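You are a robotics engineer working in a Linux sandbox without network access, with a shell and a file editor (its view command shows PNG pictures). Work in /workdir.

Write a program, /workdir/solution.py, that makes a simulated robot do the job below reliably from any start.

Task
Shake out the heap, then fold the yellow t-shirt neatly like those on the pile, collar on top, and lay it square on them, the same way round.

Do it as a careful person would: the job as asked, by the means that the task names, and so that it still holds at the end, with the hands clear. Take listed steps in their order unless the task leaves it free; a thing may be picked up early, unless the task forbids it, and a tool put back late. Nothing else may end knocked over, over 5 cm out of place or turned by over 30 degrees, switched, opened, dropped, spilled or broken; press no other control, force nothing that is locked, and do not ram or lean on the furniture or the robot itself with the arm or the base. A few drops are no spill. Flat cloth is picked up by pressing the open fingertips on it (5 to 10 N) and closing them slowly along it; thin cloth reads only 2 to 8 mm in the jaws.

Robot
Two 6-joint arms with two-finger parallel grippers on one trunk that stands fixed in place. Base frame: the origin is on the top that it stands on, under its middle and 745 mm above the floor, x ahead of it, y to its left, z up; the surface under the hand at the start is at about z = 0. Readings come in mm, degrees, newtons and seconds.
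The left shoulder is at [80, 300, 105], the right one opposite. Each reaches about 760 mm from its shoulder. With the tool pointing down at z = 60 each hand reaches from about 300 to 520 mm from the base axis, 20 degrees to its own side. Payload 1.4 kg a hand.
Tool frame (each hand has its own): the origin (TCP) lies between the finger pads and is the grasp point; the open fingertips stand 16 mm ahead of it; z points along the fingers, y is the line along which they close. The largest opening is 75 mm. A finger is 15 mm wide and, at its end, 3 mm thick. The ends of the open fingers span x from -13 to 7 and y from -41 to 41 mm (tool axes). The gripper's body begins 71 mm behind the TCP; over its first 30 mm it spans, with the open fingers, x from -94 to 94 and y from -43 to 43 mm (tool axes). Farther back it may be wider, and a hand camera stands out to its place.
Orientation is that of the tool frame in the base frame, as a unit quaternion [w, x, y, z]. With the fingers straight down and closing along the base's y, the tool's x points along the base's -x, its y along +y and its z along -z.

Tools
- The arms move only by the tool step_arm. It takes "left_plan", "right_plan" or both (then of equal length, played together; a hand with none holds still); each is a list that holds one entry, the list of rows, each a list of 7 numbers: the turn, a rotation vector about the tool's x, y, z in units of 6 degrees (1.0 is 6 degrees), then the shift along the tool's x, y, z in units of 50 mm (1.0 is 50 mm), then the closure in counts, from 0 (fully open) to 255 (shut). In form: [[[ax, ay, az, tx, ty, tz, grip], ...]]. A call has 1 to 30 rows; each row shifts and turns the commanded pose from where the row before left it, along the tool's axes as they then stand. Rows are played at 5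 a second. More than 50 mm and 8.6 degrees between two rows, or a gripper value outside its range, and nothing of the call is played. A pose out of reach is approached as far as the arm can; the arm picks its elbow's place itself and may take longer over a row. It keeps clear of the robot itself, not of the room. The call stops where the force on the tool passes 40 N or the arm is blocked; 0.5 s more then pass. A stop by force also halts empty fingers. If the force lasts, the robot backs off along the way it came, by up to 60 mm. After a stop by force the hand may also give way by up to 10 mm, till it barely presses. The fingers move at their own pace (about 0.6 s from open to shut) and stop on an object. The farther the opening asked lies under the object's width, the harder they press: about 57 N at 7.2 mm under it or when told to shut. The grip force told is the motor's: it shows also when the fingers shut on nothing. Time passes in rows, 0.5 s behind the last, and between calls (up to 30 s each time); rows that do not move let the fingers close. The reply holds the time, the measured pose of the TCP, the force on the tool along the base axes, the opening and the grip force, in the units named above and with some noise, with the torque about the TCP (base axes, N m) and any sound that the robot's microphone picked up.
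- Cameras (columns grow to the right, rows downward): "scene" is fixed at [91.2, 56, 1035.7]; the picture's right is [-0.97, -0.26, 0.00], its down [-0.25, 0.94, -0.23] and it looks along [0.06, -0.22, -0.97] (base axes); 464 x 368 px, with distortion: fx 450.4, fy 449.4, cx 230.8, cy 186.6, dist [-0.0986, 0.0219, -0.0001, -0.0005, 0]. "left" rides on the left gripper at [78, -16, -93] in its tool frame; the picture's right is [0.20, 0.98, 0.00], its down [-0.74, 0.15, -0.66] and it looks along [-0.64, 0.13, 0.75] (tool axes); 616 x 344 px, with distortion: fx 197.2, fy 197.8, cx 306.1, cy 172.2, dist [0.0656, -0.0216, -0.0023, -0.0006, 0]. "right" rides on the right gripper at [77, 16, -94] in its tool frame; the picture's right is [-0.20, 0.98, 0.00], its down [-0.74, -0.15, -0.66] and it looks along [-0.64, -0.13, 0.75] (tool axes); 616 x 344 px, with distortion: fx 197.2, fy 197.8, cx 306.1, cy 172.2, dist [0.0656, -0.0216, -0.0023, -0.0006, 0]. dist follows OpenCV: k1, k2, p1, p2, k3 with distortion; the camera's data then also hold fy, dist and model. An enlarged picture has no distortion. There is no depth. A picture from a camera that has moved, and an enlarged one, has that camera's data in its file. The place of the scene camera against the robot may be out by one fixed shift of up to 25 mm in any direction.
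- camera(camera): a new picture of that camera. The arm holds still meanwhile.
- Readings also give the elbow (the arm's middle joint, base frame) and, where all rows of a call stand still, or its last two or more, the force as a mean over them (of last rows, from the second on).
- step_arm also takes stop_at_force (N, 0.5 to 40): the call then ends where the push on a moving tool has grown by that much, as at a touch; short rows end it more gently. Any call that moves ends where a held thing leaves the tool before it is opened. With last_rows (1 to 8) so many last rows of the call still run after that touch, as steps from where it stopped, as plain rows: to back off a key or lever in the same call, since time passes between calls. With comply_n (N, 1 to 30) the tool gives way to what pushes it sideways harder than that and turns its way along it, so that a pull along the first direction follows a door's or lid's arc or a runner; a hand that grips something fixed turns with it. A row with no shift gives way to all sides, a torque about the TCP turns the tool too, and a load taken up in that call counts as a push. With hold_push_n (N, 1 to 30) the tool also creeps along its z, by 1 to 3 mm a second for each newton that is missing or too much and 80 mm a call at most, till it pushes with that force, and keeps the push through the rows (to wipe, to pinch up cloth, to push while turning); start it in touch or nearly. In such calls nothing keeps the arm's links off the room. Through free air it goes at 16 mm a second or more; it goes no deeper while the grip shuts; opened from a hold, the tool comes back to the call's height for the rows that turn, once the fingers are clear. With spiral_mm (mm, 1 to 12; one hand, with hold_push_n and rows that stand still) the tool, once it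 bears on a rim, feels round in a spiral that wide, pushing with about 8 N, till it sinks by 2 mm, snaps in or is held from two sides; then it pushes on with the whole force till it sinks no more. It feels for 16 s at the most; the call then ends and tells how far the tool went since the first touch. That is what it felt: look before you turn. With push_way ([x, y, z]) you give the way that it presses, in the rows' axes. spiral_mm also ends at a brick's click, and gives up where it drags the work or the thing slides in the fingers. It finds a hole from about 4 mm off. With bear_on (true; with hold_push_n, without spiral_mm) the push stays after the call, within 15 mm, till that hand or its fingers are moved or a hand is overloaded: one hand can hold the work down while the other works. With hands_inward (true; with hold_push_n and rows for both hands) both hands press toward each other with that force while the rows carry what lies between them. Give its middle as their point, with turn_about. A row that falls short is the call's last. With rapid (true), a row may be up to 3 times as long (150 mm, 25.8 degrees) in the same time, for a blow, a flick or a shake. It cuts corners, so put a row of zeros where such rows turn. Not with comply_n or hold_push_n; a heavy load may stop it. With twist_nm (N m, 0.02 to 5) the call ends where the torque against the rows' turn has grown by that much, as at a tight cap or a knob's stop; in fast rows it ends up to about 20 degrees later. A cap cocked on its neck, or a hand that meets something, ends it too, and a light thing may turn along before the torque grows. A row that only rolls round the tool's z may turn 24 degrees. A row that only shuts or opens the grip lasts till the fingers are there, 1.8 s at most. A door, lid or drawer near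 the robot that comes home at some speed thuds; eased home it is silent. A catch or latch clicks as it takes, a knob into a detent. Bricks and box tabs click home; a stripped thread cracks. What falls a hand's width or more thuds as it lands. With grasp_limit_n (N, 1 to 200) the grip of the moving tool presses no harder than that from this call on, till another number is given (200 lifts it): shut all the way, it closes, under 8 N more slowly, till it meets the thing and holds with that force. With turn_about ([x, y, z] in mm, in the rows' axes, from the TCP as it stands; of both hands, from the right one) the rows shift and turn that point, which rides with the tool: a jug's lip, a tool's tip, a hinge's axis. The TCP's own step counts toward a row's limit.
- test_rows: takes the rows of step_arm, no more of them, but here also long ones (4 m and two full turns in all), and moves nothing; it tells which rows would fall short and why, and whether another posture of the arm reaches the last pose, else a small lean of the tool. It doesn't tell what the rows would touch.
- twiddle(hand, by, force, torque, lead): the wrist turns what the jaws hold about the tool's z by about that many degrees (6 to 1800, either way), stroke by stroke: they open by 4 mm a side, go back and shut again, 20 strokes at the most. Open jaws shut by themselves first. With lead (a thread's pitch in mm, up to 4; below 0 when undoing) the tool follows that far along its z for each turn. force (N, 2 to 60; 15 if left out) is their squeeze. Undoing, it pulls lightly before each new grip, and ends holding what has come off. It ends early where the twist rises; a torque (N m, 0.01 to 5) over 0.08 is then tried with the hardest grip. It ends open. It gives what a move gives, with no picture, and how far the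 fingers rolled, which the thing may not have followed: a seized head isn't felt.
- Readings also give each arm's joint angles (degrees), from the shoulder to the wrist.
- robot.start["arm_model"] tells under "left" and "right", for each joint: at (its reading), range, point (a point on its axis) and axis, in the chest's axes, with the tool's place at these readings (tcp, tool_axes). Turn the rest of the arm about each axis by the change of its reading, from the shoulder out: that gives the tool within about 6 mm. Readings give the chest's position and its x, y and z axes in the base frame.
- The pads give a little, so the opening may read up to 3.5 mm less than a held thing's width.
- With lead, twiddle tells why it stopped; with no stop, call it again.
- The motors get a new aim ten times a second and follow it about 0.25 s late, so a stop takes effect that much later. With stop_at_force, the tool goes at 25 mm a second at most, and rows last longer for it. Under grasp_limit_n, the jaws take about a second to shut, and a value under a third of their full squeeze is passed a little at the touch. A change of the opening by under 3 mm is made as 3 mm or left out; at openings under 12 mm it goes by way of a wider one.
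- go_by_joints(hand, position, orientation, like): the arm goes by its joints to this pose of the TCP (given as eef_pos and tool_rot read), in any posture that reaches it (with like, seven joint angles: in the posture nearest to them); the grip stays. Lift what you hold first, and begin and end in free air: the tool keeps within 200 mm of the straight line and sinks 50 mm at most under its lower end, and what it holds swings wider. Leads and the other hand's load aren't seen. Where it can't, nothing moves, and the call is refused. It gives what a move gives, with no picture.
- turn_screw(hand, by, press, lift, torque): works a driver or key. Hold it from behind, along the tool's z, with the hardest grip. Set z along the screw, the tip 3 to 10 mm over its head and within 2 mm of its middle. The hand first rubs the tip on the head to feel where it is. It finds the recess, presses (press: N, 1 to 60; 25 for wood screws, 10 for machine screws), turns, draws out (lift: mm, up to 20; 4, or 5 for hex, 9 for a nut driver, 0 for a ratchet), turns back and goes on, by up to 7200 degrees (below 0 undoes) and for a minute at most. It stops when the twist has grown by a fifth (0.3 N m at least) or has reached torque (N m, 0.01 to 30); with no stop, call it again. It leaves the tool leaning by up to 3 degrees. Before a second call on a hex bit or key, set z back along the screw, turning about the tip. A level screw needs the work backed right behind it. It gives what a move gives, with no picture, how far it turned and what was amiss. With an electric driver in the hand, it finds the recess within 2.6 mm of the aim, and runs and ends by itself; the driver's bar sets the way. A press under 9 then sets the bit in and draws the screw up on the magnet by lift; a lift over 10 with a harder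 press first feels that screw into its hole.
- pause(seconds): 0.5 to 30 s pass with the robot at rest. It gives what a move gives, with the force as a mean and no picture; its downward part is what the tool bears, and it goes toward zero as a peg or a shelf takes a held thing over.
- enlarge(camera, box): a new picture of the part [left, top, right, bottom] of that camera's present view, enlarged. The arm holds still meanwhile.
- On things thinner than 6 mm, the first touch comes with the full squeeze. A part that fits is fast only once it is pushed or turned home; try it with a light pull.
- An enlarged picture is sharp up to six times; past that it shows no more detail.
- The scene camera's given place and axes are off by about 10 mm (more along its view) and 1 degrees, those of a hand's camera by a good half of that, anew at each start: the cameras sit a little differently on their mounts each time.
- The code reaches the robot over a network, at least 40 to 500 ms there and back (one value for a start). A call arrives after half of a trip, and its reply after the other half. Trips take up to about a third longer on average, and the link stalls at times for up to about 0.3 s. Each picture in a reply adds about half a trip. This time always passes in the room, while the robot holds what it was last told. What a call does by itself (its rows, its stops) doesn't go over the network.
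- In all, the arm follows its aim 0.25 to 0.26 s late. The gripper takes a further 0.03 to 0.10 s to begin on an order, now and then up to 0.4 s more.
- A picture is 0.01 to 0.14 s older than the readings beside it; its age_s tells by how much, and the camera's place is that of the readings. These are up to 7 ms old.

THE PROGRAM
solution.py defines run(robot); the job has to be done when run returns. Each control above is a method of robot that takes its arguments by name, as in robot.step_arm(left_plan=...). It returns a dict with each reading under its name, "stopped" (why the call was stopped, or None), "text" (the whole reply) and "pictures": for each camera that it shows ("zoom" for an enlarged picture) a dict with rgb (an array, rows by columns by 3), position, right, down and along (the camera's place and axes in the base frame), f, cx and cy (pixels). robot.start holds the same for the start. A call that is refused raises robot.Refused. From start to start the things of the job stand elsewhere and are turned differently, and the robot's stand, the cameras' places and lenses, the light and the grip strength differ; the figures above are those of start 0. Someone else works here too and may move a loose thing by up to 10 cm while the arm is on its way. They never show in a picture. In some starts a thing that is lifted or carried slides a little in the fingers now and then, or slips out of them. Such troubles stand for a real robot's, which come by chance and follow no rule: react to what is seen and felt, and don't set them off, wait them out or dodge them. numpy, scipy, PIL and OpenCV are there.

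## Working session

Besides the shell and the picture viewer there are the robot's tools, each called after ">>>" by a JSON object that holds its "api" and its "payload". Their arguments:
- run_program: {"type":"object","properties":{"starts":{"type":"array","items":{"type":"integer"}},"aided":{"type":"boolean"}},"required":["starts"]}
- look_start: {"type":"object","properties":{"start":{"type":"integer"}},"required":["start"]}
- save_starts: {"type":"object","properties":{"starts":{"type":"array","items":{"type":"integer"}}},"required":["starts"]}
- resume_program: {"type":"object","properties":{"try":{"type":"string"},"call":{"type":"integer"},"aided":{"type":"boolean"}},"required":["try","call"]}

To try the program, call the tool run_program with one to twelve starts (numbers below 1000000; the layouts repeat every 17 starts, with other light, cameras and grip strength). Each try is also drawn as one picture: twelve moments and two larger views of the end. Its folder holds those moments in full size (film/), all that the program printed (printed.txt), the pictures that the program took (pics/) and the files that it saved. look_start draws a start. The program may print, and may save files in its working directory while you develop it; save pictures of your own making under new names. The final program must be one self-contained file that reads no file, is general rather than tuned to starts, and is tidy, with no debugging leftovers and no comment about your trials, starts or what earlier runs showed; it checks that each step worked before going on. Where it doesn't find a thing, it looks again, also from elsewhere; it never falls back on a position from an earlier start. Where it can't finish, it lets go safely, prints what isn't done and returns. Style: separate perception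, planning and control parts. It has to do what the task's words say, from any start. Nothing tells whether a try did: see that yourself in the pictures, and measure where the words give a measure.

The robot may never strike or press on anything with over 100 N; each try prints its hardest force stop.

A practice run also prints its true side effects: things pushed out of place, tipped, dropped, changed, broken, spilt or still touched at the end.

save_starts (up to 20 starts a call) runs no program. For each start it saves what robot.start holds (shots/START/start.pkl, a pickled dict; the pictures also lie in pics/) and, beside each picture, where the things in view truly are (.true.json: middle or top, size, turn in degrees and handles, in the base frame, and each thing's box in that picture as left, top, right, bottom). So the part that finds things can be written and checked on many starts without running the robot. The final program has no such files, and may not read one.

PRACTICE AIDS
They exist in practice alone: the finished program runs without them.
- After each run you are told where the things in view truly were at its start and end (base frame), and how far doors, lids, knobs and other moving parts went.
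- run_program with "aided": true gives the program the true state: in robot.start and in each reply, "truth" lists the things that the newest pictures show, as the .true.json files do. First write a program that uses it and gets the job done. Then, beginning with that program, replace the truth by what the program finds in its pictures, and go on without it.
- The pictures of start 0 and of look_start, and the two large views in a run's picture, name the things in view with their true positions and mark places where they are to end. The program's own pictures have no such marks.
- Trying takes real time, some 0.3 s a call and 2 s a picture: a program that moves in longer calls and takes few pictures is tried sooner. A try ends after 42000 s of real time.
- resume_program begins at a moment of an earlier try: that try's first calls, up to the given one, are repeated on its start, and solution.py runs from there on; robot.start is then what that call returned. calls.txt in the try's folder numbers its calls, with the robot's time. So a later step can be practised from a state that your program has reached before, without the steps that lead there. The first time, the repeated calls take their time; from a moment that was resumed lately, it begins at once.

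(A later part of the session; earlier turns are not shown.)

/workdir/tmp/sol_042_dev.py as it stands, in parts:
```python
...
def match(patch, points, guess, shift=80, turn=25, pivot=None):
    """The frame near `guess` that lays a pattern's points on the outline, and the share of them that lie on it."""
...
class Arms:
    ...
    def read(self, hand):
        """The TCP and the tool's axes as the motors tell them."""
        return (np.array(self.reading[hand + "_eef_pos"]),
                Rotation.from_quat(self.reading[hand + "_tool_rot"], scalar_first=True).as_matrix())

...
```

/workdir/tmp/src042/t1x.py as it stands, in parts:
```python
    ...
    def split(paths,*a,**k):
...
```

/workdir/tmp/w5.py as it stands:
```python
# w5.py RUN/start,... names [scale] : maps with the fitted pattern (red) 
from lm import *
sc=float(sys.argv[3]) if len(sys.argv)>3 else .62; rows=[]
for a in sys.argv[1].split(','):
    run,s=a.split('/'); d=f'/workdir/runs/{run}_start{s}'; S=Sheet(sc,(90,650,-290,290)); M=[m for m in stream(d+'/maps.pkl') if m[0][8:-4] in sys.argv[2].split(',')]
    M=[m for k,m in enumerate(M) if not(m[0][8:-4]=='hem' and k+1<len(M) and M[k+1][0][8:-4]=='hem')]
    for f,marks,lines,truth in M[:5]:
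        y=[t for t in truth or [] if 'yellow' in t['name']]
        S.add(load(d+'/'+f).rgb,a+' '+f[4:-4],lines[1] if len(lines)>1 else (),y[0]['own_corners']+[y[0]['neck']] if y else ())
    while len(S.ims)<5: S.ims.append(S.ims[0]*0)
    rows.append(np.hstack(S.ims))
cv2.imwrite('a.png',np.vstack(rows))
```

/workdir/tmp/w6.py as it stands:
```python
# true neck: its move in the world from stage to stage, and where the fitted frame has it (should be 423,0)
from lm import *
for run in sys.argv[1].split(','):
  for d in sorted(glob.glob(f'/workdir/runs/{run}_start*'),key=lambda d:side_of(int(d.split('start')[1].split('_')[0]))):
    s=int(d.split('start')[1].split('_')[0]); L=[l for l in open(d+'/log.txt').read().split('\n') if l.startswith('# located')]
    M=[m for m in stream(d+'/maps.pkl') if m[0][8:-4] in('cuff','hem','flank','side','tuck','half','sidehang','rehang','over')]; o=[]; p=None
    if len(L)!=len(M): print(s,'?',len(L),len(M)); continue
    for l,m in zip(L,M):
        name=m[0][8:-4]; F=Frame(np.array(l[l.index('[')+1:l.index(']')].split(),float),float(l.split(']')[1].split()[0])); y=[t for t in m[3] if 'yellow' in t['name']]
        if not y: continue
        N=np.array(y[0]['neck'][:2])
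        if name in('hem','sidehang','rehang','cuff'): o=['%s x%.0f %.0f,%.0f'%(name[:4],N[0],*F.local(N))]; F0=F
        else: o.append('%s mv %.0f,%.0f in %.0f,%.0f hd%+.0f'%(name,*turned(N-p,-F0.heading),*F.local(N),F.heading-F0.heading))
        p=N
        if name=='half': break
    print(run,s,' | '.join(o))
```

>>> {"api": "run_program", "payload": {"starts": [204,205,206,209,212,207,208,210,211,213,218,220], "aided": true}}

```text
start 204: the program ran to its end; ended at 316 s after 205 calls; force stops 0; side effects: none; picture: runs/043_start204/film.png
truly, at the start (base frame, mm): yellow t-shirt middle [237.0, -42.0, 28.0], its own corners (two of the hem, then the upper outer ends) [[299.0, -62.0, 2.0], [273.0, 26.0, 2.0], [243.0, 54.0, 1.0], [279.0, -126.0, 1.0]], the middle of its top edge [137.0, -19.0, 2.0], 21% lying open; folded pink t-shirt middle [345.0, -627.0, 39.0], turned 105.0 degrees; folded green t-shirt middle [335.0, -640.0, 18.0], turned 102.0 degrees; shirt board middle [341.0, -633.0, 4.0], turned 103.0 degrees
truly, at the end (base frame, mm): yellow t-shirt middle [237.0, -42.0, 28.0], its own corners (two of the hem, then the upper outer ends) [[299.0, -62.0, 2.0], [273.0, 26.0, 2.0], [243.0, 54.0, 1.0], [279.0, -126.0, 1.0]], the middle of its top edge [137.0, -19.0, 2.0], 21% lying open; folded pink t-shirt middle [343.0, -628.0, 39.0], turned 106.0 degrees; folded green t-shirt middle [334.0, -641.0, 18.0], turned 104.0 degrees; shirt board middle [338.0, -646.0, 4.0], turned 106.0 degrees

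start 205: the program ran to its end; ended at 255 s after 198 calls; force stops 0; side effects: none; picture: runs/043_start205/film.png
truly, at the start (base frame, mm): yellow t-shirt middle [217.0, -106.0, 28.0], its own corners (two of the hem, then the upper outer ends) [[277.0, -133.0, 2.0], [261.0, -42.0, 2.0], [234.0, -11.0, 1.0], [250.0, -194.0, 1.0]], the middle of its top edge [121.0, -72.0, 2.0], 21% lying open; folded pink t-shirt middle [385.0, -597.0, 39.0], turned 109.0 degrees; folded green t-shirt middle [376.0, -607.0, 18.0], turned 106.0 degrees; shirt board middle [382.0, -603.0, 4.0], turned 108.0 degrees
truly, at the end (base frame, mm): yellow t-shirt middle [217.0, -106.0, 28.0], its own corners (two of the hem, then the upper outer ends) [[277.0, -133.0, 2.0], [261.0, -42.0, 2.0], [234.0, -11.0, 1.0], [250.0, -194.0, 1.0]], the middle of its top edge [121.0, -72.0, 2.0], 21% lying open; folded pink t-shirt middle [390.0, -577.0, 39.0], turned 104.0 degrees; folded green t-shirt middle [380.0, -592.0, 18.0], turned 102.0 degrees; shirt board middle [387.0, -592.0, 4.0], turned 104.0 degrees

start 206: the program ran to its end; ended at 218 s after 162 calls; force stops 0; side effects: none; picture: runs/043_start206/film.png
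truly, at the start (base frame, mm): yellow t-shirt middle [227.0, -41.0, 28.0], its own corners (two of the hem, then the upper outer ends) [[288.0, -63.0, 2.0], [266.0, 26.0, 2.0], [237.0, 55.0, 1.0], [265.0, -126.0, 1.0]], the middle of its top edge [128.0, -13.0, 2.0], 21% lying open; folded pink t-shirt middle [316.0, -535.0, 39.0], turned 67.0 degrees; folded green t-shirt middle [307.0, -540.0, 18.0], turned 65.0 degrees; shirt board middle [310.0, -538.0, 4.0], turned 66.0 degrees
truly, at the end (base frame, mm): yellow t-shirt middle [227.0, -41.0, 28.0], its own corners (two of the hem, then the upper outer ends) [[288.0, -63.0, 2.0], [266.0, 26.0, 2.0], [237.0, 55.0, 1.0], [265.0, -126.0, 1.0]], the middle of its top edge [128.0, -13.0, 2.0], 21% lying open; folded pink t-shirt middle [302.0, -530.0, 39.0], turned 69.0 degrees; folded green t-shirt middle [292.0, -537.0, 18.0], turned 66.0 degrees; shirt board middle [292.0, -541.0, 4.0], turned 67.0 degrees

start 209: the program ran to its end; ended at 208 s after 145 calls; force stops 0; side effects: none; picture: runs/043_start209/film.png
truly, at the start (base frame, mm): yellow t-shirt middle [187.0, 80.0, 28.0], its own corners (two of the hem, then the upper outer ends) [[245.0, 50.0, 2.0], [234.0, 142.0, 2.0], [209.0, 174.0, 1.0], [214.0, -9.0, 1.0]], the middle of its top edge [93.0, 120.0, 2.0], 21% lying open; folded pink t-shirt middle [309.0, -489.0, 39.0], turned 89.0 degrees; folded green t-shirt middle [299.0, -491.0, 18.0], turned 86.0 degrees; shirt board middle [303.0, -493.0, 4.0], turned 88.0 degrees
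truly, at the end (base frame, mm): yellow t-shirt middle [187.0, 80.0, 28.0], its own corners (two of the hem, then the upper outer ends) [[245.0, 50.0, 2.0], [234.0, 142.0, 2.0], [209.0, 174.0, 1.0], [214.0, -9.0, 1.0]], the middle of its top edge [93.0, 120.0, 2.0], 21% lying open; folded pink t-shirt middle [318.0, -474.0, 39.0], turned 89.0 degrees; folded green t-shirt middle [307.0, -479.0, 18.0], turned 86.0 degrees; shirt board middle [310.0, -489.0, 4.0], turned 88.0 degrees

start 212: the program ran to its end; ended at 268 s after 189 calls; force stops 0; side effects: none; picture: runs/043_start212/film.png
truly, at the start (base frame, mm): yellow t-shirt middle [252.0, 7.0, 28.0], its own corners (two of the hem, then the upper outer ends) [[316.0, -9.0, 2.0], [284.0, 78.0, 2.0], [253.0, 104.0, 1.0], [299.0, -74.0, 1.0]], the middle of its top edge [151.0, 25.0, 2.0], 21% lying open; folded pink t-shirt middle [380.0, -575.0, 39.0], turned 116.0 degrees; folded green t-shirt middle [373.0, -581.0, 18.0], turned 113.0 degrees; shirt board middle [377.0, -582.0, 4.0], turned 114.0 degrees
truly, at the end (base frame, mm): yellow t-shirt middle [252.0, 7.0, 28.0], its own corners (two of the hem, then the upper outer ends) [[316.0, -9.0, 2.0], [284.0, 78.0, 2.0], [253.0, 104.0, 1.0], [299.0, -74.0, 1.0]], the middle of its top edge [151.0, 25.0, 2.0], 21% lying open; folded pink t-shirt middle [412.0, -566.0, 39.0], turned 114.0 degrees; folded green t-shirt middle [403.0, -578.0, 18.0], turned 112.0 degrees; shirt board middle [409.0, -584.0, 4.0], turned 114.0 degrees

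start 207: the program ran to its end; ended at 247 s after 168 calls; force stops 1, the hardest at 40 N; side effects: none; picture: runs/043_start207/film.png
truly, at the start (base frame, mm): yellow t-shirt middle [270.0, 39.0, 28.0], its own corners (two of the hem, then the upper outer ends) [[205.0, 37.0, 2.0], [259.0, -38.0, 2.0], [296.0, -54.0, 1.0], [203.0, 104.0, 1.0]], the middle of its top edge [372.0, 50.0, 2.0], 20% lying open; folded pink t-shirt middle [94.0, 536.0, 39.0], turned -92.0 degrees; folded green t-shirt middle [104.0, 537.0, 18.0], turned -95.0 degrees; shirt board middle [100.0, 540.0, 4.0], turned -93.0 degrees
truly, at the end (base frame, mm): yellow t-shirt middle [270.0, 39.0, 28.0], its own corners (two of the hem, then the upper outer ends) [[205.0, 37.0, 2.0], [259.0, -38.0, 2.0], [296.0, -54.0, 1.0], [203.0, 104.0, 1.0]], the middle of its top edge [372.0, 50.0, 2.0], 20% lying open; folded pink t-shirt middle [82.0, 534.0, 39.0], turned -93.0 degrees; folded green t-shirt middle [91.0, 537.0, 18.0], turned -96.0 degrees; shirt board middle [80.0, 554.0, 4.0], turned -95.0 degrees

start 208: the program ran to its end; ended at 326 s after 232 calls; force stops 0; side effects: none; picture: runs/043_start208/film.png
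truly, at the start (base frame, mm): yellow t-shirt middle [233.0, 14.0, 28.0], its own corners (two of the hem, then the upper outer ends) [[169.0, 4.0, 2.0], [231.0, -64.0, 2.0], [270.0, -76.0, 1.0], [159.0, 70.0, 1.0]], the middle of its top edge [333.0, 36.0, 2.0], 21% lying open; folded pink t-shirt middle [76.0, 579.0, 39.0], turned -92.0 degrees; folded green t-shirt middle [86.0, 580.0, 18.0], turned -95.0 degrees; shirt board middle [81.0, 583.0, 4.0], turned -93.0 degrees
truly, at the end (base frame, mm): yellow t-shirt middle [233.0, 14.0, 28.0], its own corners (two of the hem, then the upper outer ends) [[169.0, 4.0, 2.0], [231.0, -64.0, 2.0], [270.0, -76.0, 1.0], [159.0, 70.0, 1.0]], the middle of its top edge [333.0, 36.0, 2.0], 21% lying open; folded pink t-shirt middle [77.0, 571.0, 39.0], turned -93.0 degrees; folded green t-shirt middle [86.0, 564.0, 18.0], turned -97.0 degrees; shirt board middle [74.0, 589.0, 4.0], turned -97.0 degrees

start 210: the program ran to its end; ended at 328 s after 215 calls; force stops 0; side effects: none; picture: runs/043_start210/film.png
truly, at the start (base frame, mm): yellow t-shirt middle [320.0, 35.0, 28.0], its own corners (two of the hem, then the upper outer ends) [[264.0, 70.0, 2.0], [267.0, -22.0, 2.0], [288.0, -57.0, 1.0], [301.0, 126.0, 1.0]], the middle of its top edge [410.0, -14.0, 2.0], 20% lying open; folded pink t-shirt middle [183.0, 564.0, 39.0], turned -59.0 degrees; folded green t-shirt middle [188.0, 569.0, 18.0], turned -61.0 degrees; shirt board middle [185.0, 571.0, 4.0], turned -60.0 degrees
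truly, at the end (base frame, mm): yellow t-shirt middle [320.0, 35.0, 28.0], its own corners (two of the hem, then the upper outer ends) [[264.0, 70.0, 2.0], [267.0, -22.0, 2.0], [289.0, -57.0, 1.0], [301.0, 126.0, 1.0]], the middle of its top edge [410.0, -14.0, 2.0], 20% lying open; folded pink t-shirt middle [175.0, 565.0, 39.0], turned -58.0 degrees; folded green t-shirt middle [181.0, 573.0, 18.0], turned -61.0 degrees; shirt board middle [169.0, 583.0, 4.0], turned -58.0 degrees

start 211: the program ran to its end; ended at 303 s after 210 calls; force stops 1, the hardest at 44 N; side effects: none; picture: runs/043_start211/film.png
truly, at the start (base frame, mm): yellow t-shirt middle [325.0, 90.0, 28.0], its own corners (two of the hem, then the upper outer ends) [[260.0, 91.0, 2.0], [309.0, 14.0, 2.0], [346.0, -5.0, 1.0], [262.0, 158.0, 1.0]], the middle of its top edge [427.0, 94.0, 2.0], 21% lying open; folded pink t-shirt middle [172.0, 663.0, 39.0], turned -69.0 degrees; folded green t-shirt middle [181.0, 672.0, 18.0], turned -72.0 degrees; shirt board middle [175.0, 670.0, 4.0], turned -70.0 degrees
truly, at the end (base frame, mm): yellow t-shirt middle [327.0, 87.0, 28.0], its own corners (two of the hem, then the upper outer ends) [[260.0, 91.0, 2.0], [308.0, 12.0, 2.0], [345.0, -5.0, 1.0], [269.0, 158.0, 1.0]], the middle of its top edge [429.0, 92.0, 2.0], 20% lying open; folded pink t-shirt middle [182.0, 652.0, 39.0], turned -64.0 degrees; folded green t-shirt middle [199.0, 650.0, 18.0], turned -69.0 degrees; shirt board middle [184.0, 664.0, 4.0], turned -68.0 degrees

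start 213: the program ran to its end; ended at 290 s after 214 calls; force stops 1, the hardest at 40 N; side effects: none; picture: runs/043_start213/film.png
truly, at the start (base frame, mm): yellow t-shirt middle [258.0, 33.0, 28.0], its own corners (two of the hem, then the upper outer ends) [[205.0, 72.0, 2.0], [202.0, -20.0, 2.0], [222.0, -56.0, 1.0], [245.0, 126.0, 1.0]], the middle of its top edge [345.0, -20.0, 2.0], 21% lying open
truly, at the end (base frame, mm): yellow t-shirt middle [258.0, 33.0, 28.0], its own corners (two of the hem, then the upper outer ends) [[205.0, 72.0, 2.0], [202.0, -20.0, 2.0], [222.0, -56.0, 1.0], [245.0, 126.0, 1.0]], the middle of its top edge [345.0, -20.0, 2.0], 21% lying open; folded pink t-shirt middle [88.0, 573.0, 39.0], turned -99.0 degrees; folded green t-shirt middle [95.0, 573.0, 18.0], turned -102.0 degrees; shirt board middle [72.0, 592.0, 4.0], turned -103.0 degrees

start 218: the program ran to its end; ended at 248 s after 174 calls; force stops 1, the hardest at 40 N; side effects: none; picture: runs/043_start218/film.png
truly, at the start (base frame, mm): yellow t-shirt middle [235.0, 43.0, 28.0], its own corners (two of the hem, then the upper outer ends) [[171.0, 58.0, 2.0], [203.0, -28.0, 2.0], [235.0, -54.0, 1.0], [187.0, 123.0, 1.0]], the middle of its top edge [336.0, 26.0, 2.0], 20% lying open
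truly, at the end (base frame, mm): yellow t-shirt middle [235.0, 43.0, 28.0], its own corners (two of the hem, then the upper outer ends) [[171.0, 58.0, 2.0], [203.0, -28.0, 2.0], [235.0, -54.0, 1.0], [187.0, 123.0, 1.0]], the middle of its top edge [336.0, 26.0, 2.0], 20% lying open; folded pink t-shirt middle [54.0, 568.0, 39.0], turned -84.0 degrees; folded green t-shirt middle [65.0, 577.0, 18.0], turned -87.0 degrees; shirt board middle [54.0, 576.0, 4.0], turned -86.0 degrees

start 220: the program ran to its end; ended at 153 s after 109 calls; force stops 2, the hardest at 40 N; side effects: none; picture: runs/043_start220/film.png
truly, at the start (base frame, mm): yellow t-shirt middle [342.0, 52.0, 28.0], its own corners (two of the hem, then the upper outer ends) [[277.0, 62.0, 2.0], [316.0, -21.0, 2.0], [350.0, -44.0, 1.0], [288.0, 128.0, 1.0]], the middle of its top edge [443.0, 44.0, 2.0], 20% lying open; folded pink t-shirt middle [149.0, 578.0, 39.0], turned -96.0 degrees; folded green t-shirt middle [159.0, 575.0, 18.0], turned -98.0 degrees; shirt board middle [154.0, 582.0, 4.0], turned -97.0 degrees
truly, at the end (base frame, mm): yellow t-shirt middle [342.0, 52.0, 28.0], its own corners (two of the hem, then the upper outer ends) [[277.0, 62.0, 2.0], [316.0, -21.0, 2.0], [350.0, -44.0, 1.0], [288.0, 128.0, 1.0]], the middle of its top edge [443.0, 44.0, 2.0], 20% lying open; folded pink t-shirt middle [139.0, 578.0, 39.0], turned -85.0 degrees; folded green t-shirt middle [149.0, 587.0, 18.0], turned -88.0 degrees; shirt board middle [136.0, 594.0, 4.0], turned -87.0 degrees
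```

```bash
cd /workdir; cat > tmp/y4.py <<'E'
import glob,re,sys,numpy as np
rows={}
for d in sorted(glob.glob(f'/workdir/runs/{sys.argv[1]}_start*')):
    L=open(d+'/log.txt').read().split('\n'); last=None; st=None
    for l in L:
        if 'STOP' in l and 'passed its limit' in l and 'stop_at_force' not in l: print(d[-3:],l[:200])
        if l.startswith('# Setback') or l.startswith('# REF'): print(d[-3:],l)
        if l.startswith('# stroke'): st=l
        if l.startswith(('# pile [','# back')):
            T={t[0]:np.array(t[1:3]) for t in eval(l[l.index("[('"):])}
            rel=T['oar']-T['gre'] if 'oar' in T and 'gre' in T else None
            if l.startswith('# back') and st:
                m=re.match(r'# stroke (\w) (\w+) z0 (\S+) (\w*) (\[\(.*\)\]) lag (\[.*?\]) (\[.*\])',st); lg=eval(m[5])
                sl=np.linalg.norm(rel-last) if rel is not None and last is not None else -1
                rows.setdefault(m[1],[]).append(f"{d[-3:]} {m[2][0]} z0{float(m[3]):5.1f} {m[4]:4} slip{sl:3.0f} aim0 {lg[0][0]:5.1f} | "+' '.join(f"{a:4.1f}/{b:4.1f}/{f:2.0f}/{n:2.0f}" for a,b,f,n in lg[1:])); st=None
            last=rel
for k in sorted(rows):
    print(k); print('\n'.join(rows[k]))
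E
python tmp/y4.py 043 | cut -c1-200
```

```text
207 49 step_arm real=66 t=74.0 left_plan=3 | l [93.8, 527.3, 67.3] F=[-1, -1, 1] gap=75.1 STOP stopped in row 3 (left hand): the force on the tool passed its limit at 40 N (the readings
211 142 step_arm real=422 t=205.0 left_plan=4 | l [278.1, 571.0, 20.0] F=[2, 0, 12] gap=0.0 STOP stopped in row 4 (left hand): the force on the tool passed its limit at 44 N (the readings
213 55 step_arm real=78 t=75.1 left_plan=24 hold_push_n=25.0 | l [49.6, 582.9, 65.0] F=[0, -1, 4] gap=74.8 STOP stopped in row 5 (left hand): the force on the tool passed its limit at 40 N (the readin
213 # Setback the pile is not quite back in its place
218 166 step_arm real=262 t=240.3 left_plan=3 | l [53.5, 567.3, 71.3] F=[0, -1, -1] gap=74.4 STOP stopped in row 3 (left hand): the force on the tool passed its limit at 40 N (the readings
220 91 step_arm real=155 t=131.1 left_plan=3 | l [135.0, 582.8, 74.3] F=[0, -3, 0] gap=74.7 STOP stopped in row 3 (left hand): the force on the tool passed its limit at 40 N (the readings
220 101 step_arm real=167 t=143.4 left_plan=3 | l [134.5, 581.2, 73.8] F=[-1, -2, -1] gap=75.1 STOP stopped in row 3 (left hand): the force on the tool passed its limit at 40 N (the readings
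A
204 r z0  0.9      slip  3 aim0  -3.2 |  2.2/ 2.5/ 1/ 1  2.1/ 0.7/ 4/ 3  3.6/ 2.6/ 2/-1  3.5/ 1.5/ 1/ 0  4.3/ 2.9/ 0/ 0
204 r z0  0.4      slip  1 aim0  -2.7 |  2.5/ 4.1/ 1/ 1  1.2/ 0.8/ 2/ 0  2.6/ 1.1/ 1/ 1  3.7/ 3.0/ 2/ 0  3.3/ 3.1/ 1/ 0
204 r z0  2.0      slip  3 aim0  -2.3 |  2.0/ 3.2/-1/ 0  0.3/ 2.0/ 6/ 3
205 r z0  0.1      slip  1 aim0  -0.9 |  2.5/ 1.7/ 1/ 0  3.1/ 2.6/ 1/ 0  3.0/ 2.9/ 1/ 0  2.7/ 2.2/ 0/ 0
205 r z0 -0.7      slip  2 aim0  -4.1 |  2.5/ 3.4/ 0/ 0  1.8/ 1.9/ 1/-1  2.3/ 0.9/ 1/-1  3.6/ 2.0/ 1/ 0  4.0/ 4.8/ 3/ 0
206 r z0  1.4      slip  8 aim0  -1.7 |  2.2/ 1.5/ 2/ 0  2.9/ 1.6/ 4/ 1  3.3/ 1.6/ 0/ 0  4.0/ 3.3/ 3/ 1
206 r z0  0.5      slip  2 aim0  -3.3 |  2.5/ 3.8/ 1/ 0  1.4/ 0.7/ 3/ 1  2.9/ 1.9/ 1/ 0  3.4/ 2.2/ 3/ 1
208 l z0  2.0      slip  2 aim0  -2.3 |  2.5/ 1.7/ 6/ 5  2.6/ 1.3/ 5/ 2  3.2/ 0.8/ 4/ 3  4.3/ 1.5/ 3/-1  4.8/ 3.1/ 0/-1
208 l z0  2.0      slip  1 aim0  -2.7 |  2.5/ 1.2/ 2/ 2  3.3/ 2.5/ 3/ 0  3.2/ 1.7/ 1/ 0  3.8/ 2.7/ 1/ 0  3.7/ 2.4/ 1/ 0  3.7/ 2.6/ 2/-1
208 l z0  2.0      slip 18 aim0  -2.3 |  1.4/ 0.5/ 0/ 0  2.8/ 1.6/ 4/ 1  3.9/ 2.4/ 3/ 0  3.5/ 3.4/ 3/ 1  2.6/ 1.6/ 4/ 2  3.3/ 2.1/ 3/-1
209 r z0  0.6      slip  2 aim0  -1.3 |  2.2/ 2.3/-1/-1  2.2/ 0.6/ 3/ 0  3.8/ 3.1/ 3/ 0  3.3/ 2.5/ 2/ 0  3.3/ 2.6/ 1/ 0  3.2/ 2.1/ 1/ 0
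210 l z0  2.0      slip -1 aim0  -3.3 |  2.2/ 1.2/ 4/ 2  2.8/ 0.8/ 5/ 3  3.7/ 1.7/ 3/ 0  3.8/ 1.6/ 3/ 0  4.3/ 3.1/ 1/ 1  3.6/ 3.1/ 2/ 0
210 l z0 -0.0      slip -1 aim0  -1.9 |  2.2/ 1.9/ 2/ 0  2.6/ 0.9/ 3/ 1  3.9/ 2.4/ 3/ 0  3.9/ 3.0/ 0/-2
210 l z0  0.6      slip -1 aim0  -2.3 |  2.5/ 2.2/ 1/-1  2.7/ 1.1/ 4/ 2  3.8/ 2.0/ 2/ 0  4.2/ 2.8/ 2/ 0
211 l z0  2.0      slip  2 aim0  -2.1 |  2.2/ 1.4/ 3/-1  2.4/ 1.1/ 3/ 0  3.2/ 1.7/ 3/ 0  3.6/ 2.0/ 2/ 0  3.7/ 2.4/ 3/ 0
211 l z0 -1.1      slip  2 aim0  -2.4 |  2.5/ 1.3/ 1/ 0  3.5/ 2.3/ 3/ 0  3.6/ 2.5/ 4/ 3  3.6/ 2.1/ 7/ 8  3.9/ 2.9/ 8/ 9
211 l z0  0.5      slip  1 aim0  -1.3 |  2.5/ 1.6/ 0/ 0  3.2/ 2.0/ 1/ 1  3.6/ 2.2/ 7/ 9  3.9/ 2.3/10/13  4.0/ 1.4/17/24
212 r z0  0.9      slip  6 aim0  -1.8 |  2.5/ 1.0/ 0/ 0  3.7/ 2.8/ 2/-1  3.5/ 2.4/ 1/ 0  3.5/ 2.1/ 2/ 0
212 r z0 -0.2      slip  2 aim0  -2.6 |  2.5/ 4.5/ 1/ 0  0.9/ 0.7/ 2/ 3  2.3/ 2.0/ 1/ 2  2.7/ 1.5/ 2/ 0  3.5/ 2.7/ 2/ 0
218 l z0  2.0      slip  1 aim0  -2.0 |  2.2/ 2.2/ 3/ 0  1.9/ 0.4/ 4/ 0  3.2/ 0.8/ 3/-1  4.3/ 2.1/ 3/ 0  4.3/ 3.0/ 2/ 0
218 l z0  0.3      slip  5 aim0  -3.1 |  2.2/ 3.1/ 0/ 2  1.6/ 0.4/ 3/ 4  3.3/ 0.9/ 2/ 1  4.6/ 3.1/ 2/ 0  4.1/ 3.3/ 2/ 1
218 l z0  2.0      slip  3 aim0  -1.8 |  3.3/ 4.0/ 5/ 4  1.0/ 2.4/ 5/ 4  0.1/ 0.9/ 7/ 6  0.6/ 0.0/ 7/ 5  2.4/ 0.7/ 2/-1  3.9/ 2.8/ 4/-1
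B
204 r z0  1.0      slip  3 aim0  -3.0 | -3.2/-0.3/ 4/ 6 -3.4/ 0.5/ 3/ 2 -3.4/ 0.2/ 0/ 0 -3.4/-0.4/ 6/ 8
204 r z0  0.6      slip  3 aim0  -1.4 | -1.4/-0.2/ 4/ 5 -1.4/ 0.0/ 6/ 7 -1.4/ 1.3/ 2/ 1 -1.4/-0.2/12/18
204 r z0  2.0      slip  1 aim0  -1.2 | -1.7/ 2.2/-2/ 1 -2.9/-0.3/ 9/ 7 -3.2/-0.0/ 2/ 3
205 r z0 -0.1      slip  7 aim0  -2.6 | -2.6/-0.1/ 6/ 8 -2.6/ 0.2/ 3/ 1 -2.6/ 1.2/ 1/-1 -2.6/ 1.6/ 1/ 0
205 r z0 -0.9      slip  1 aim0   0.0 |  0.0/-0.1/ 8/ 9  0.0/ 0.3/ 7/ 6  0.0/ 1.1/ 4/ 2  0.0/-0.2/15/14
205 r z0 -1.1      slip  1 aim0  -3.9 | -3.9/ 0.3/ 9/10 -3.9/ 1.9/ 1/ 0 -3.9/ 1.1/ 7/ 9
205 r z0 -1.0      slip  1 aim0  -3.5 | -3.5/-0.0/ 8/ 8 -3.5/ 3.5/ 2/ 0
206 r z0  1.4      slip  9 aim0  -3.1 | -3.3/-0.3/ 6/ 7 -3.5/ 0.3/ 0/ 0 -3.9/-0.2/ 1/ 0 -3.9/-0.1/ 1/ 0
206 r z0  0.5      slip  3 aim0  -3.1 | -3.1/ 0.2/ 7/ 7 -3.1/ 1.8/ 2/ 0 -3.1/ 1.5/ 2/ 1
207 l z0  2.0      slip  6 aim0  -5.0 | -5.1/ 0.3/ 6/ 5 -6.1/ 0.7/ 0/ 1 -6.8/ 0.6/ 2/-1 -6.8/ 0.4/ 2/ 2
207 l z0  0.8      slip  4 aim0  -1.4 | -1.6/ 0.1/ 4/ 5 -1.8/ 1.5/ 2/ 0 -1.8/ 1.1/ 5/ 4 -1.8/ 3.0/ 1/-1
207 l z0  2.0      slip 15 aim0  -2.6 | -3.2/ 2.3/ 7/ 4 -4.2/ 0.3/ 7/ 4 -4.2/ 1.6/ 3/-2 -3.9/ 1.0/ 6/ 4 -3.3/ 1.9/ 3/ 2
208 l z0  2.0      slip  7 aim0  -1.9 | -2.1/ 1.8/ 5/ 4 -3.0/ 1.1/ 3/ 2 -3.5/ 1.3/ 2/ 1 -3.8/-0.1/ 7/ 9
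208 l z0  2.0      slip  3 aim0  -2.7 | -2.7/ 0.7/ 5/ 5 -3.1/ 0.9/ 2/ 0 -3.1/ 0.2/ 4/ 6
208 l z0  2.0      slip  1 aim0  -2.8 | -2.8/ 0.4/ 5/ 4 -2.8/ 1.1/ 2/ 0 -2.8/ 1.0/ 1/-1
208 l z0  2.0      slip 11 aim0  -1.9 | -2.6/ 0.3/ 2/ 6 -3.5/-1.9/ 5/ 3 -3.5/-1.5/ 6/ 4 -3.8/-0.9/ 6/ 3 -3.8/-0.4/ 6/ 2
209 r z0  0.9      slip  9 aim0  -1.5 | -1.7/-0.3/ 5/ 6 -1.9/ 0.1/ 1/ 1 -1.9/ 0.3/ 2/ 0 -1.9/-0.0/ 7/ 7
210 l z0  2.0      slip -1 aim0  -2.0 | -2.1/ 0.3/ 6/ 7 -3.0/-0.1/ 6/ 4 -3.4/-0.8/ 5/ 3 -3.8/-0.7/ 0/ 1
210 l z0  0.3      slip -1 aim0  -2.7 | -2.9/-0.2/ 2/ 4 -3.1/ 1.9/ 2/ 0 -3.1/ 0.4/ 7/ 8
210 l z0  0.2      slip -1 aim0  -1.9 | -1.9/ 0.2/ 6/ 7 -1.9/ 1.4/ 4/ 2 -1.9/ 4.8/ 2/ 0
211 l z0  2.0      slip  9 aim0  -2.0 | -2.2/-0.1/ 0/ 3 -3.1/-1.6/ 8/ 9 -3.9/-2.3/ 5/ 3 -3.9/-2.3/ 6/ 8
211 l z0 -1.7      slip  6 aim0  -3.2 | -3.2/ 0.9/ 5/ 6 -3.2/ 1.7/ 8/ 9 -3.2/ 2.8/ 7/ 8 -3.2/ 3.7/ 6/ 5
211 l z0  0.8      slip  5 aim0  -1.6 | -1.6/ 0.9/ 0/ 2 -1.6/ 1.9/ 1/ 0 -1.6/ 4.4/ 1/ 0 -1.6/ 5.0/ 2/ 1
212 r z0  0.9      slip 10 aim0  -1.8 | -1.8/-0.2/ 4/ 6 -1.8/ 0.1/ 1/ 0 -1.8/ 1.7/ 2/ 1 -1.8/ 2.1/ 1/ 0
212 r z0  0.1      slip  1 aim0  -2.9 | -2.9/ 0.2/ 0/ 0 -2.9/ 2.9/ 1/ 0 -2.9/ 0.7/ 3/ 0 -2.9/-0.5/14/16
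212 r z0  0.2      slip  1 aim0  -3.1 | -3.1/-0.1/ 6/ 7 -3.1/ 1.3/ 2/ 1
213 l z0  0.5      slip  8 aim0  -4.7 | -4.7/ 0.2/ 7/ 7 -5.4/ 0.8/ 2/ 1 -5.8/ 0.4/ 3/-1 -5.8/-0.6/ 6/ 8
213 l z0 -0.6      slip  4 aim0  -2.6 | -2.6/ 0.5/ 5/ 4 -2.6/ 1.4/ 2/ 1 -2.6/ 2.1/ 1/ 1
220 l z0  2.0      slip  3 aim0  -1.9 | -2.0/ 2.1/-2/ 0 -2.9/ 1.4/ 2/-1 -3.7/ 0.7/ 2/ 0 -3.7/-0.5/ 6/ 8
220 l z0  1.4      slip  4 aim0  -2.0 | -2.2/-0.3/ 6/ 6 -2.4/ 0.0/ 7/ 7 -2.4/ 2.0/ 2/ 0
220 l z0  1.1      slip  2 aim0  -1.8 | -1.8/-0.1/ 5/ 6 -1.8/ 1.2/ 5/ 5 -1.8/ 4.8/ 1/ 0
220 l z0  2.0      slip  5 aim0  -1.2 | -1.2/ 7.5/ 7/ 7 -2.1/ 6.8/ 5/ 2 -3.2/ 4.8/ 4/ 0
C
204 r z0  1.4      slip  4 aim0  -3.7 |  2.5/ 1.6/ 0/ 0  3.0/ 0.9/ 2/ 0  4.1/ 2.3/ 1/ 0  4.3/ 3.0/ 1/ 0  3.8/ 2.6/ 1/-1
204 r z0  0.9      slip  0 aim0  -3.4 |  2.5/ 2.9/ 1/ 0  2.2/ 1.4/ 0/ 0  3.1/ 1.8/ 1/ 0  3.6/ 1.8/ 1/ 1  4.2/ 2.8/ 2/-1
204 r z0  2.0      slip  2 aim0  -2.0 |  2.0/ 3.2/ 5/ 3  0.7/ 1.8/ 7/ 4
205 r z0  0.6      slip  1 aim0  -4.2 |  2.5/ 0.7/ 1/ 0  4.0/ 2.1/ 2/ 0  4.3/ 1.9/ 0/ 0  4.8/ 4.9/ 0/ 1
205 r z0 -0.4      slip  1 aim0  -2.4 |  2.5/ 3.0/ 0/ 0  2.1/ 0.5/ 0/ 1  3.7/ 3.6/ 1/ 0  2.8/ 2.4/ 2/ 0  2.9/ 2.8/ 3/-1
206 r z0  2.0      slip  8 aim0  -2.0 |  2.2/ 0.4/ 4/ 2  3.8/ 3.4/ 3/ 0  2.8/ 2.6/ 0/ 0  2.7/ 1.8/ 0/-1
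206 r z0  1.5      slip  2 aim0  -3.4 |  2.2/ 2.7/-1/ 0  2.0/-0.2/ 8/ 8  4.1/ 1.6/ 3/ 0  4.9/ 1.8/ 3/ 1
207 l z0  2.0      slip  2 aim0  -1.7 |  2.2/ 2.5/-1/ 1  1.6/ 1.1/ 6/ 2  2.1/ 1.5/ 0/-1  2.5/ 0.6/ 5/ 3  3.8/ 0.8/ 4/ 0
207 l z0  2.0      slip  0 aim0  -2.4 |  2.2/ 2.5/ 0/ 0  1.9/ 1.5/ 3/ 0  2.5/ 0.3/ 4/ 5  4.3/ 1.4/ 2/ 0  5.2/ 3.6/ 1/ 0
207 l z0  2.0      slip 14 aim0  -1.1 |  1.6/ 3.0/ 6/ 4  0.7/ 1.9/ 8/ 4  0.9/ 1.5/ 6/ 2  2.0/ 1.9/ 4/ 0  3.0/ 2.6/ 4/-1  3.8/ 4.7/ 4/ 4
208 l z0  2.0      slip  8 aim0  -1.6 |  2.2/ 2.7/ 8/ 9  1.5/ 1.2/ 9/ 9  1.9/-0.2/11/11  3.7/-0.4/12/12  5.7/ 0.5/ 9/11
208 l z0  2.0      slip  2 aim0  -2.2 |  2.2/ 1.2/ 9/ 9  2.8/-0.8/14/16  5.5/ 0.4/11/10  7.1/ 2.5/ 2/-1
208 l z0  2.0      slip  1 aim0  -2.7 |  2.5/ 1.6/ 9/ 9  3.2/ 0.9/ 9/11  4.5/ 2.2/ 2/-2  4.7/ 3.2/ 1/ 1
208 l z0  2.0      slip 18 aim0  -0.4 |  1.5/ 3.4/ 7/ 8  0.1/-0.7/ 9/11  2.9/-0.2/ 9/ 8  4.1/ 2.1/ 2/-1  3.8/ 2.0/ 3/ 0  4.0/ 2.6/ 3/ 0
209 r z0  1.6      slip  3 aim0  -4.0 |  2.2/ 1.1/ 3/ 0  3.0/ 0.7/ 2/ 1  4.3/ 1.8/ 3/ 1  4.8/ 1.4/ 2/ 0  5.7/ 4.0/ 2/-1  4.5/ 3.3/ 2/-1
210 l z0  2.0      slip -1 aim0  -2.9 |  1.9/ 2.1/ 6/ 3  1.7/ 1.3/ 6/ 1  2.2/ 1.3/ 3/ 0  2.7/ 1.3/ 0/ 0  3.4/ 1.4/ 4/ 1  4.1/ 2.2/ 3/ 0
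210 l z0  0.7      slip -1 aim0  -2.6 |  2.2/ 2.3/ 1/ 0  1.9/ 0.3/ 3/ 3  3.7/ 2.1/ 3/ 0  4.0/ 2.3/ 1/ 0
210 l z0  0.2      slip  0 aim0  -3.6 |  2.5/ 2.2/ 1/-1  2.7/ 2.1/ 2/ 0  3.1/ 2.3/ 2/ 1  3.3/ 2.8/ 5/ 3
211 l z0  2.0      slip  3 aim0  -1.5 |  2.2/ 2.4/ 6/ 2  1.8/ 1.5/ 6/ 3  2.0/ 0.8/ 5/ 2  2.8/ 1.2/ 3/ 0  3.3/ 1.2/ 3/-1
211 l z0  0.7      slip  1 aim0  -3.4 |  2.2/ 2.3/ 1/-1  2.0/ 1.1/ 3/ 0  3.0/ 2.4/ 3/ 0  3.1/ 1.6/ 2/ 0  3.9/ 2.5/ 2/-1
211 l z0  1.3 BUMP slip  4 aim0  -2.1 |  2.5/ 2.0/ 0/ 1  2.9/ 2.0/ 5/ 3  3.2/ 2.4/ 6/ 7  3.3/ 2.3/14/19
211 l z0  2.0      slip  0 aim0  -2.7 |  2.5/ 2.6/ 5/ 5  2.4/-1.5/22/28
212 r z0  0.9      slip  6 aim0  -4.1 |  2.5/ 1.7/ 1/ 0  3.1/ 0.7/ 2/-1  4.6/ 2.2/ 2/ 0  4.8/ 3.4/ 1/ 0
212 r z0 -0.1      slip  0 aim0  -0.7 |  2.5/ 2.8/ 1/ 0  2.2/ 1.1/ 2/ 2  3.4/ 2.0/ 0/ 0  3.7/ 3.4/ 3/ 1
213 l z0  1.8      slip  6 aim0  -3.9 |  2.2/ 0.9/ 0/ 0  2.9/ 1.2/ 3/ 0  3.4/ 1.3/ 3/ 0  3.9/ 1.8/ 3/ 0  4.4/ 2.8/ 2/ 1
213 l z0  0.0      slip  5 aim0  -3.1 |  2.5/ 1.3/ 1/-1  3.4/ 2.1/ 2/ 0  3.7/ 1.4/ 2/ 0  4.6/ 2.7/ 1/ 0
213 l z0  0.5      slip  6 aim0  -1.2 |  2.5/ 1.5/ 0/ 1  3.3/ 1.9/ 1/ 0  3.8/ 1.7/ 1/ 1  4.4/ 2.6/ 1/ 0
213 l z0  2.0      slip  9 aim0  -1.5 |  2.5/ 3.9/ 8/ 5  0.6/ 3.1/ 8/ 6 -0.9/ 1.2/10/ 9 -0.9/-1.3/11/10
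213 l z0  2.0      slip 11 aim0  -1.0 |  1.9/ 2.4/ 6/ 8  1.4/-0.7/15/15  3.4/-1.0/14/15  5.7/-0.3/15/15  7.7/ 0.5/17/18
213 l z0  2.0      slip  0 aim0  -2.2 |  2.2/ 0.5/10/13  3.7/-2.7/24/26
213 l z0  2.0      slip  0 aim0  -2.2 |  2.2/ 0.7/11/14  3.6/-3.1/23/25
213 l z0  2.0      slip  0 aim0  -2.2 |  2.2/ 0.9/ 9/12  3.4/-3.1/23/26
213 l z0  2.0      slip  0 aim0  -2.2 |  2.2/ 0.9/11/13  3.4/-1.6/18/20  6.4/-1.7/20/21
218 l z0  2.0      slip  2 aim0  -3.3 |  2.2/ 1.5/ 4/ 2  2.5/ 0.9/ 6/ 2  3.3/ 1.6/ 3/-1  3.5/ 0.9/ 2/-1  4.4/ 1.4/ 3/ 1
218 l z0  0.3      slip  1 aim0  -2.9 |  2.5/ 1.6/ 0/ 0  3.0/ 1.6/ 2/ 0  3.6/ 2.6/ 2/-1  3.5/ 2.4/ 3/ 0  3.5/ 2.3/ 2/ 0
218 l z0  2.0      slip  3 aim0  -2.3 |  3.3/ 3.4/ 6/ 2  1.6/ 2.5/ 5/ 2  0.6/ 0.6/ 1/ 0  1.4/ 1.5/ 1/ 2  2.2/ 0.8/ 5/ 5
```

```bash
cd /workdir/tmp; python w6.py 042 | cut -c1-200; python w5.py 042/213,042/207,042/218 hem,sidehang,side,half .62
```

```text
042 212 hem x583 429,9 | side mv -16,-16 in 417,-3 hd+0 | side mv -5,8 in 421,3 hd+1 | half mv 3,5 in 424,5 hd+2
042 205 hem x573 433,4 | side mv -20,-19 in 417,-12 hd-1 | side mv -10,18 in 418,-1 hd+1 | half mv 1,5 in 425,-4 hd+4
042 204 hem x566 426,1 | side mv -10,-13 in 416,-15 hd+1 | side mv -6,14 in 422,-19 hd+5 | half mv 21,0 in 426,2 hd-6
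042 206 cuff x326 196,-39
042 209 hem x570 422,10 | side mv -9,-18 in 415,-8 hd+0 | side mv -3,6 in 423,-11 hd+1 | tuck mv -2,4 in 421,-10 hd+2 | half mv 2,8 in 420,-14 hd+8
042 216 hem x569 429,9 | side mv -7,-16 in 423,-12 hd+0 | side mv -5,7 in 430,-13 hd+0 | tuck mv -10,-7 in 431,-11 hd-8 | half mv -0,1 in 429,-9 hd-8
042 208 side x299 416,-5 | side mv -2,5 in 417,0 hd+0 | half mv -2,-2 in 410,8 hd-1
042 213 side x304 412,-0 | side mv -3,8 in 412,6 hd+3 | half mv 1,-3 in 403,14 hd+2
042 210 reha x266 424,-26 | side mv -1,9 in 428,-20 hd+1 | half mv -4,-6 in 421,-19 hd+4
042 218 side x301 415,-7 | side mv -3,9 in 417,1 hd+1 | half mv 1,-12 in 410,-5 hd+1
042 211 reha x309 425,-1 | side mv 0,0 in 425,1 hd-0 | side mv -3,8 in 426,5 hd+2 | half mv 4,-2 in 428,6 hd+2
042 207 reha x284 414,-11 | side mv -2,7 in 417,-4 hd+1 | half mv -15,-9 in 403,-7 hd+1
```

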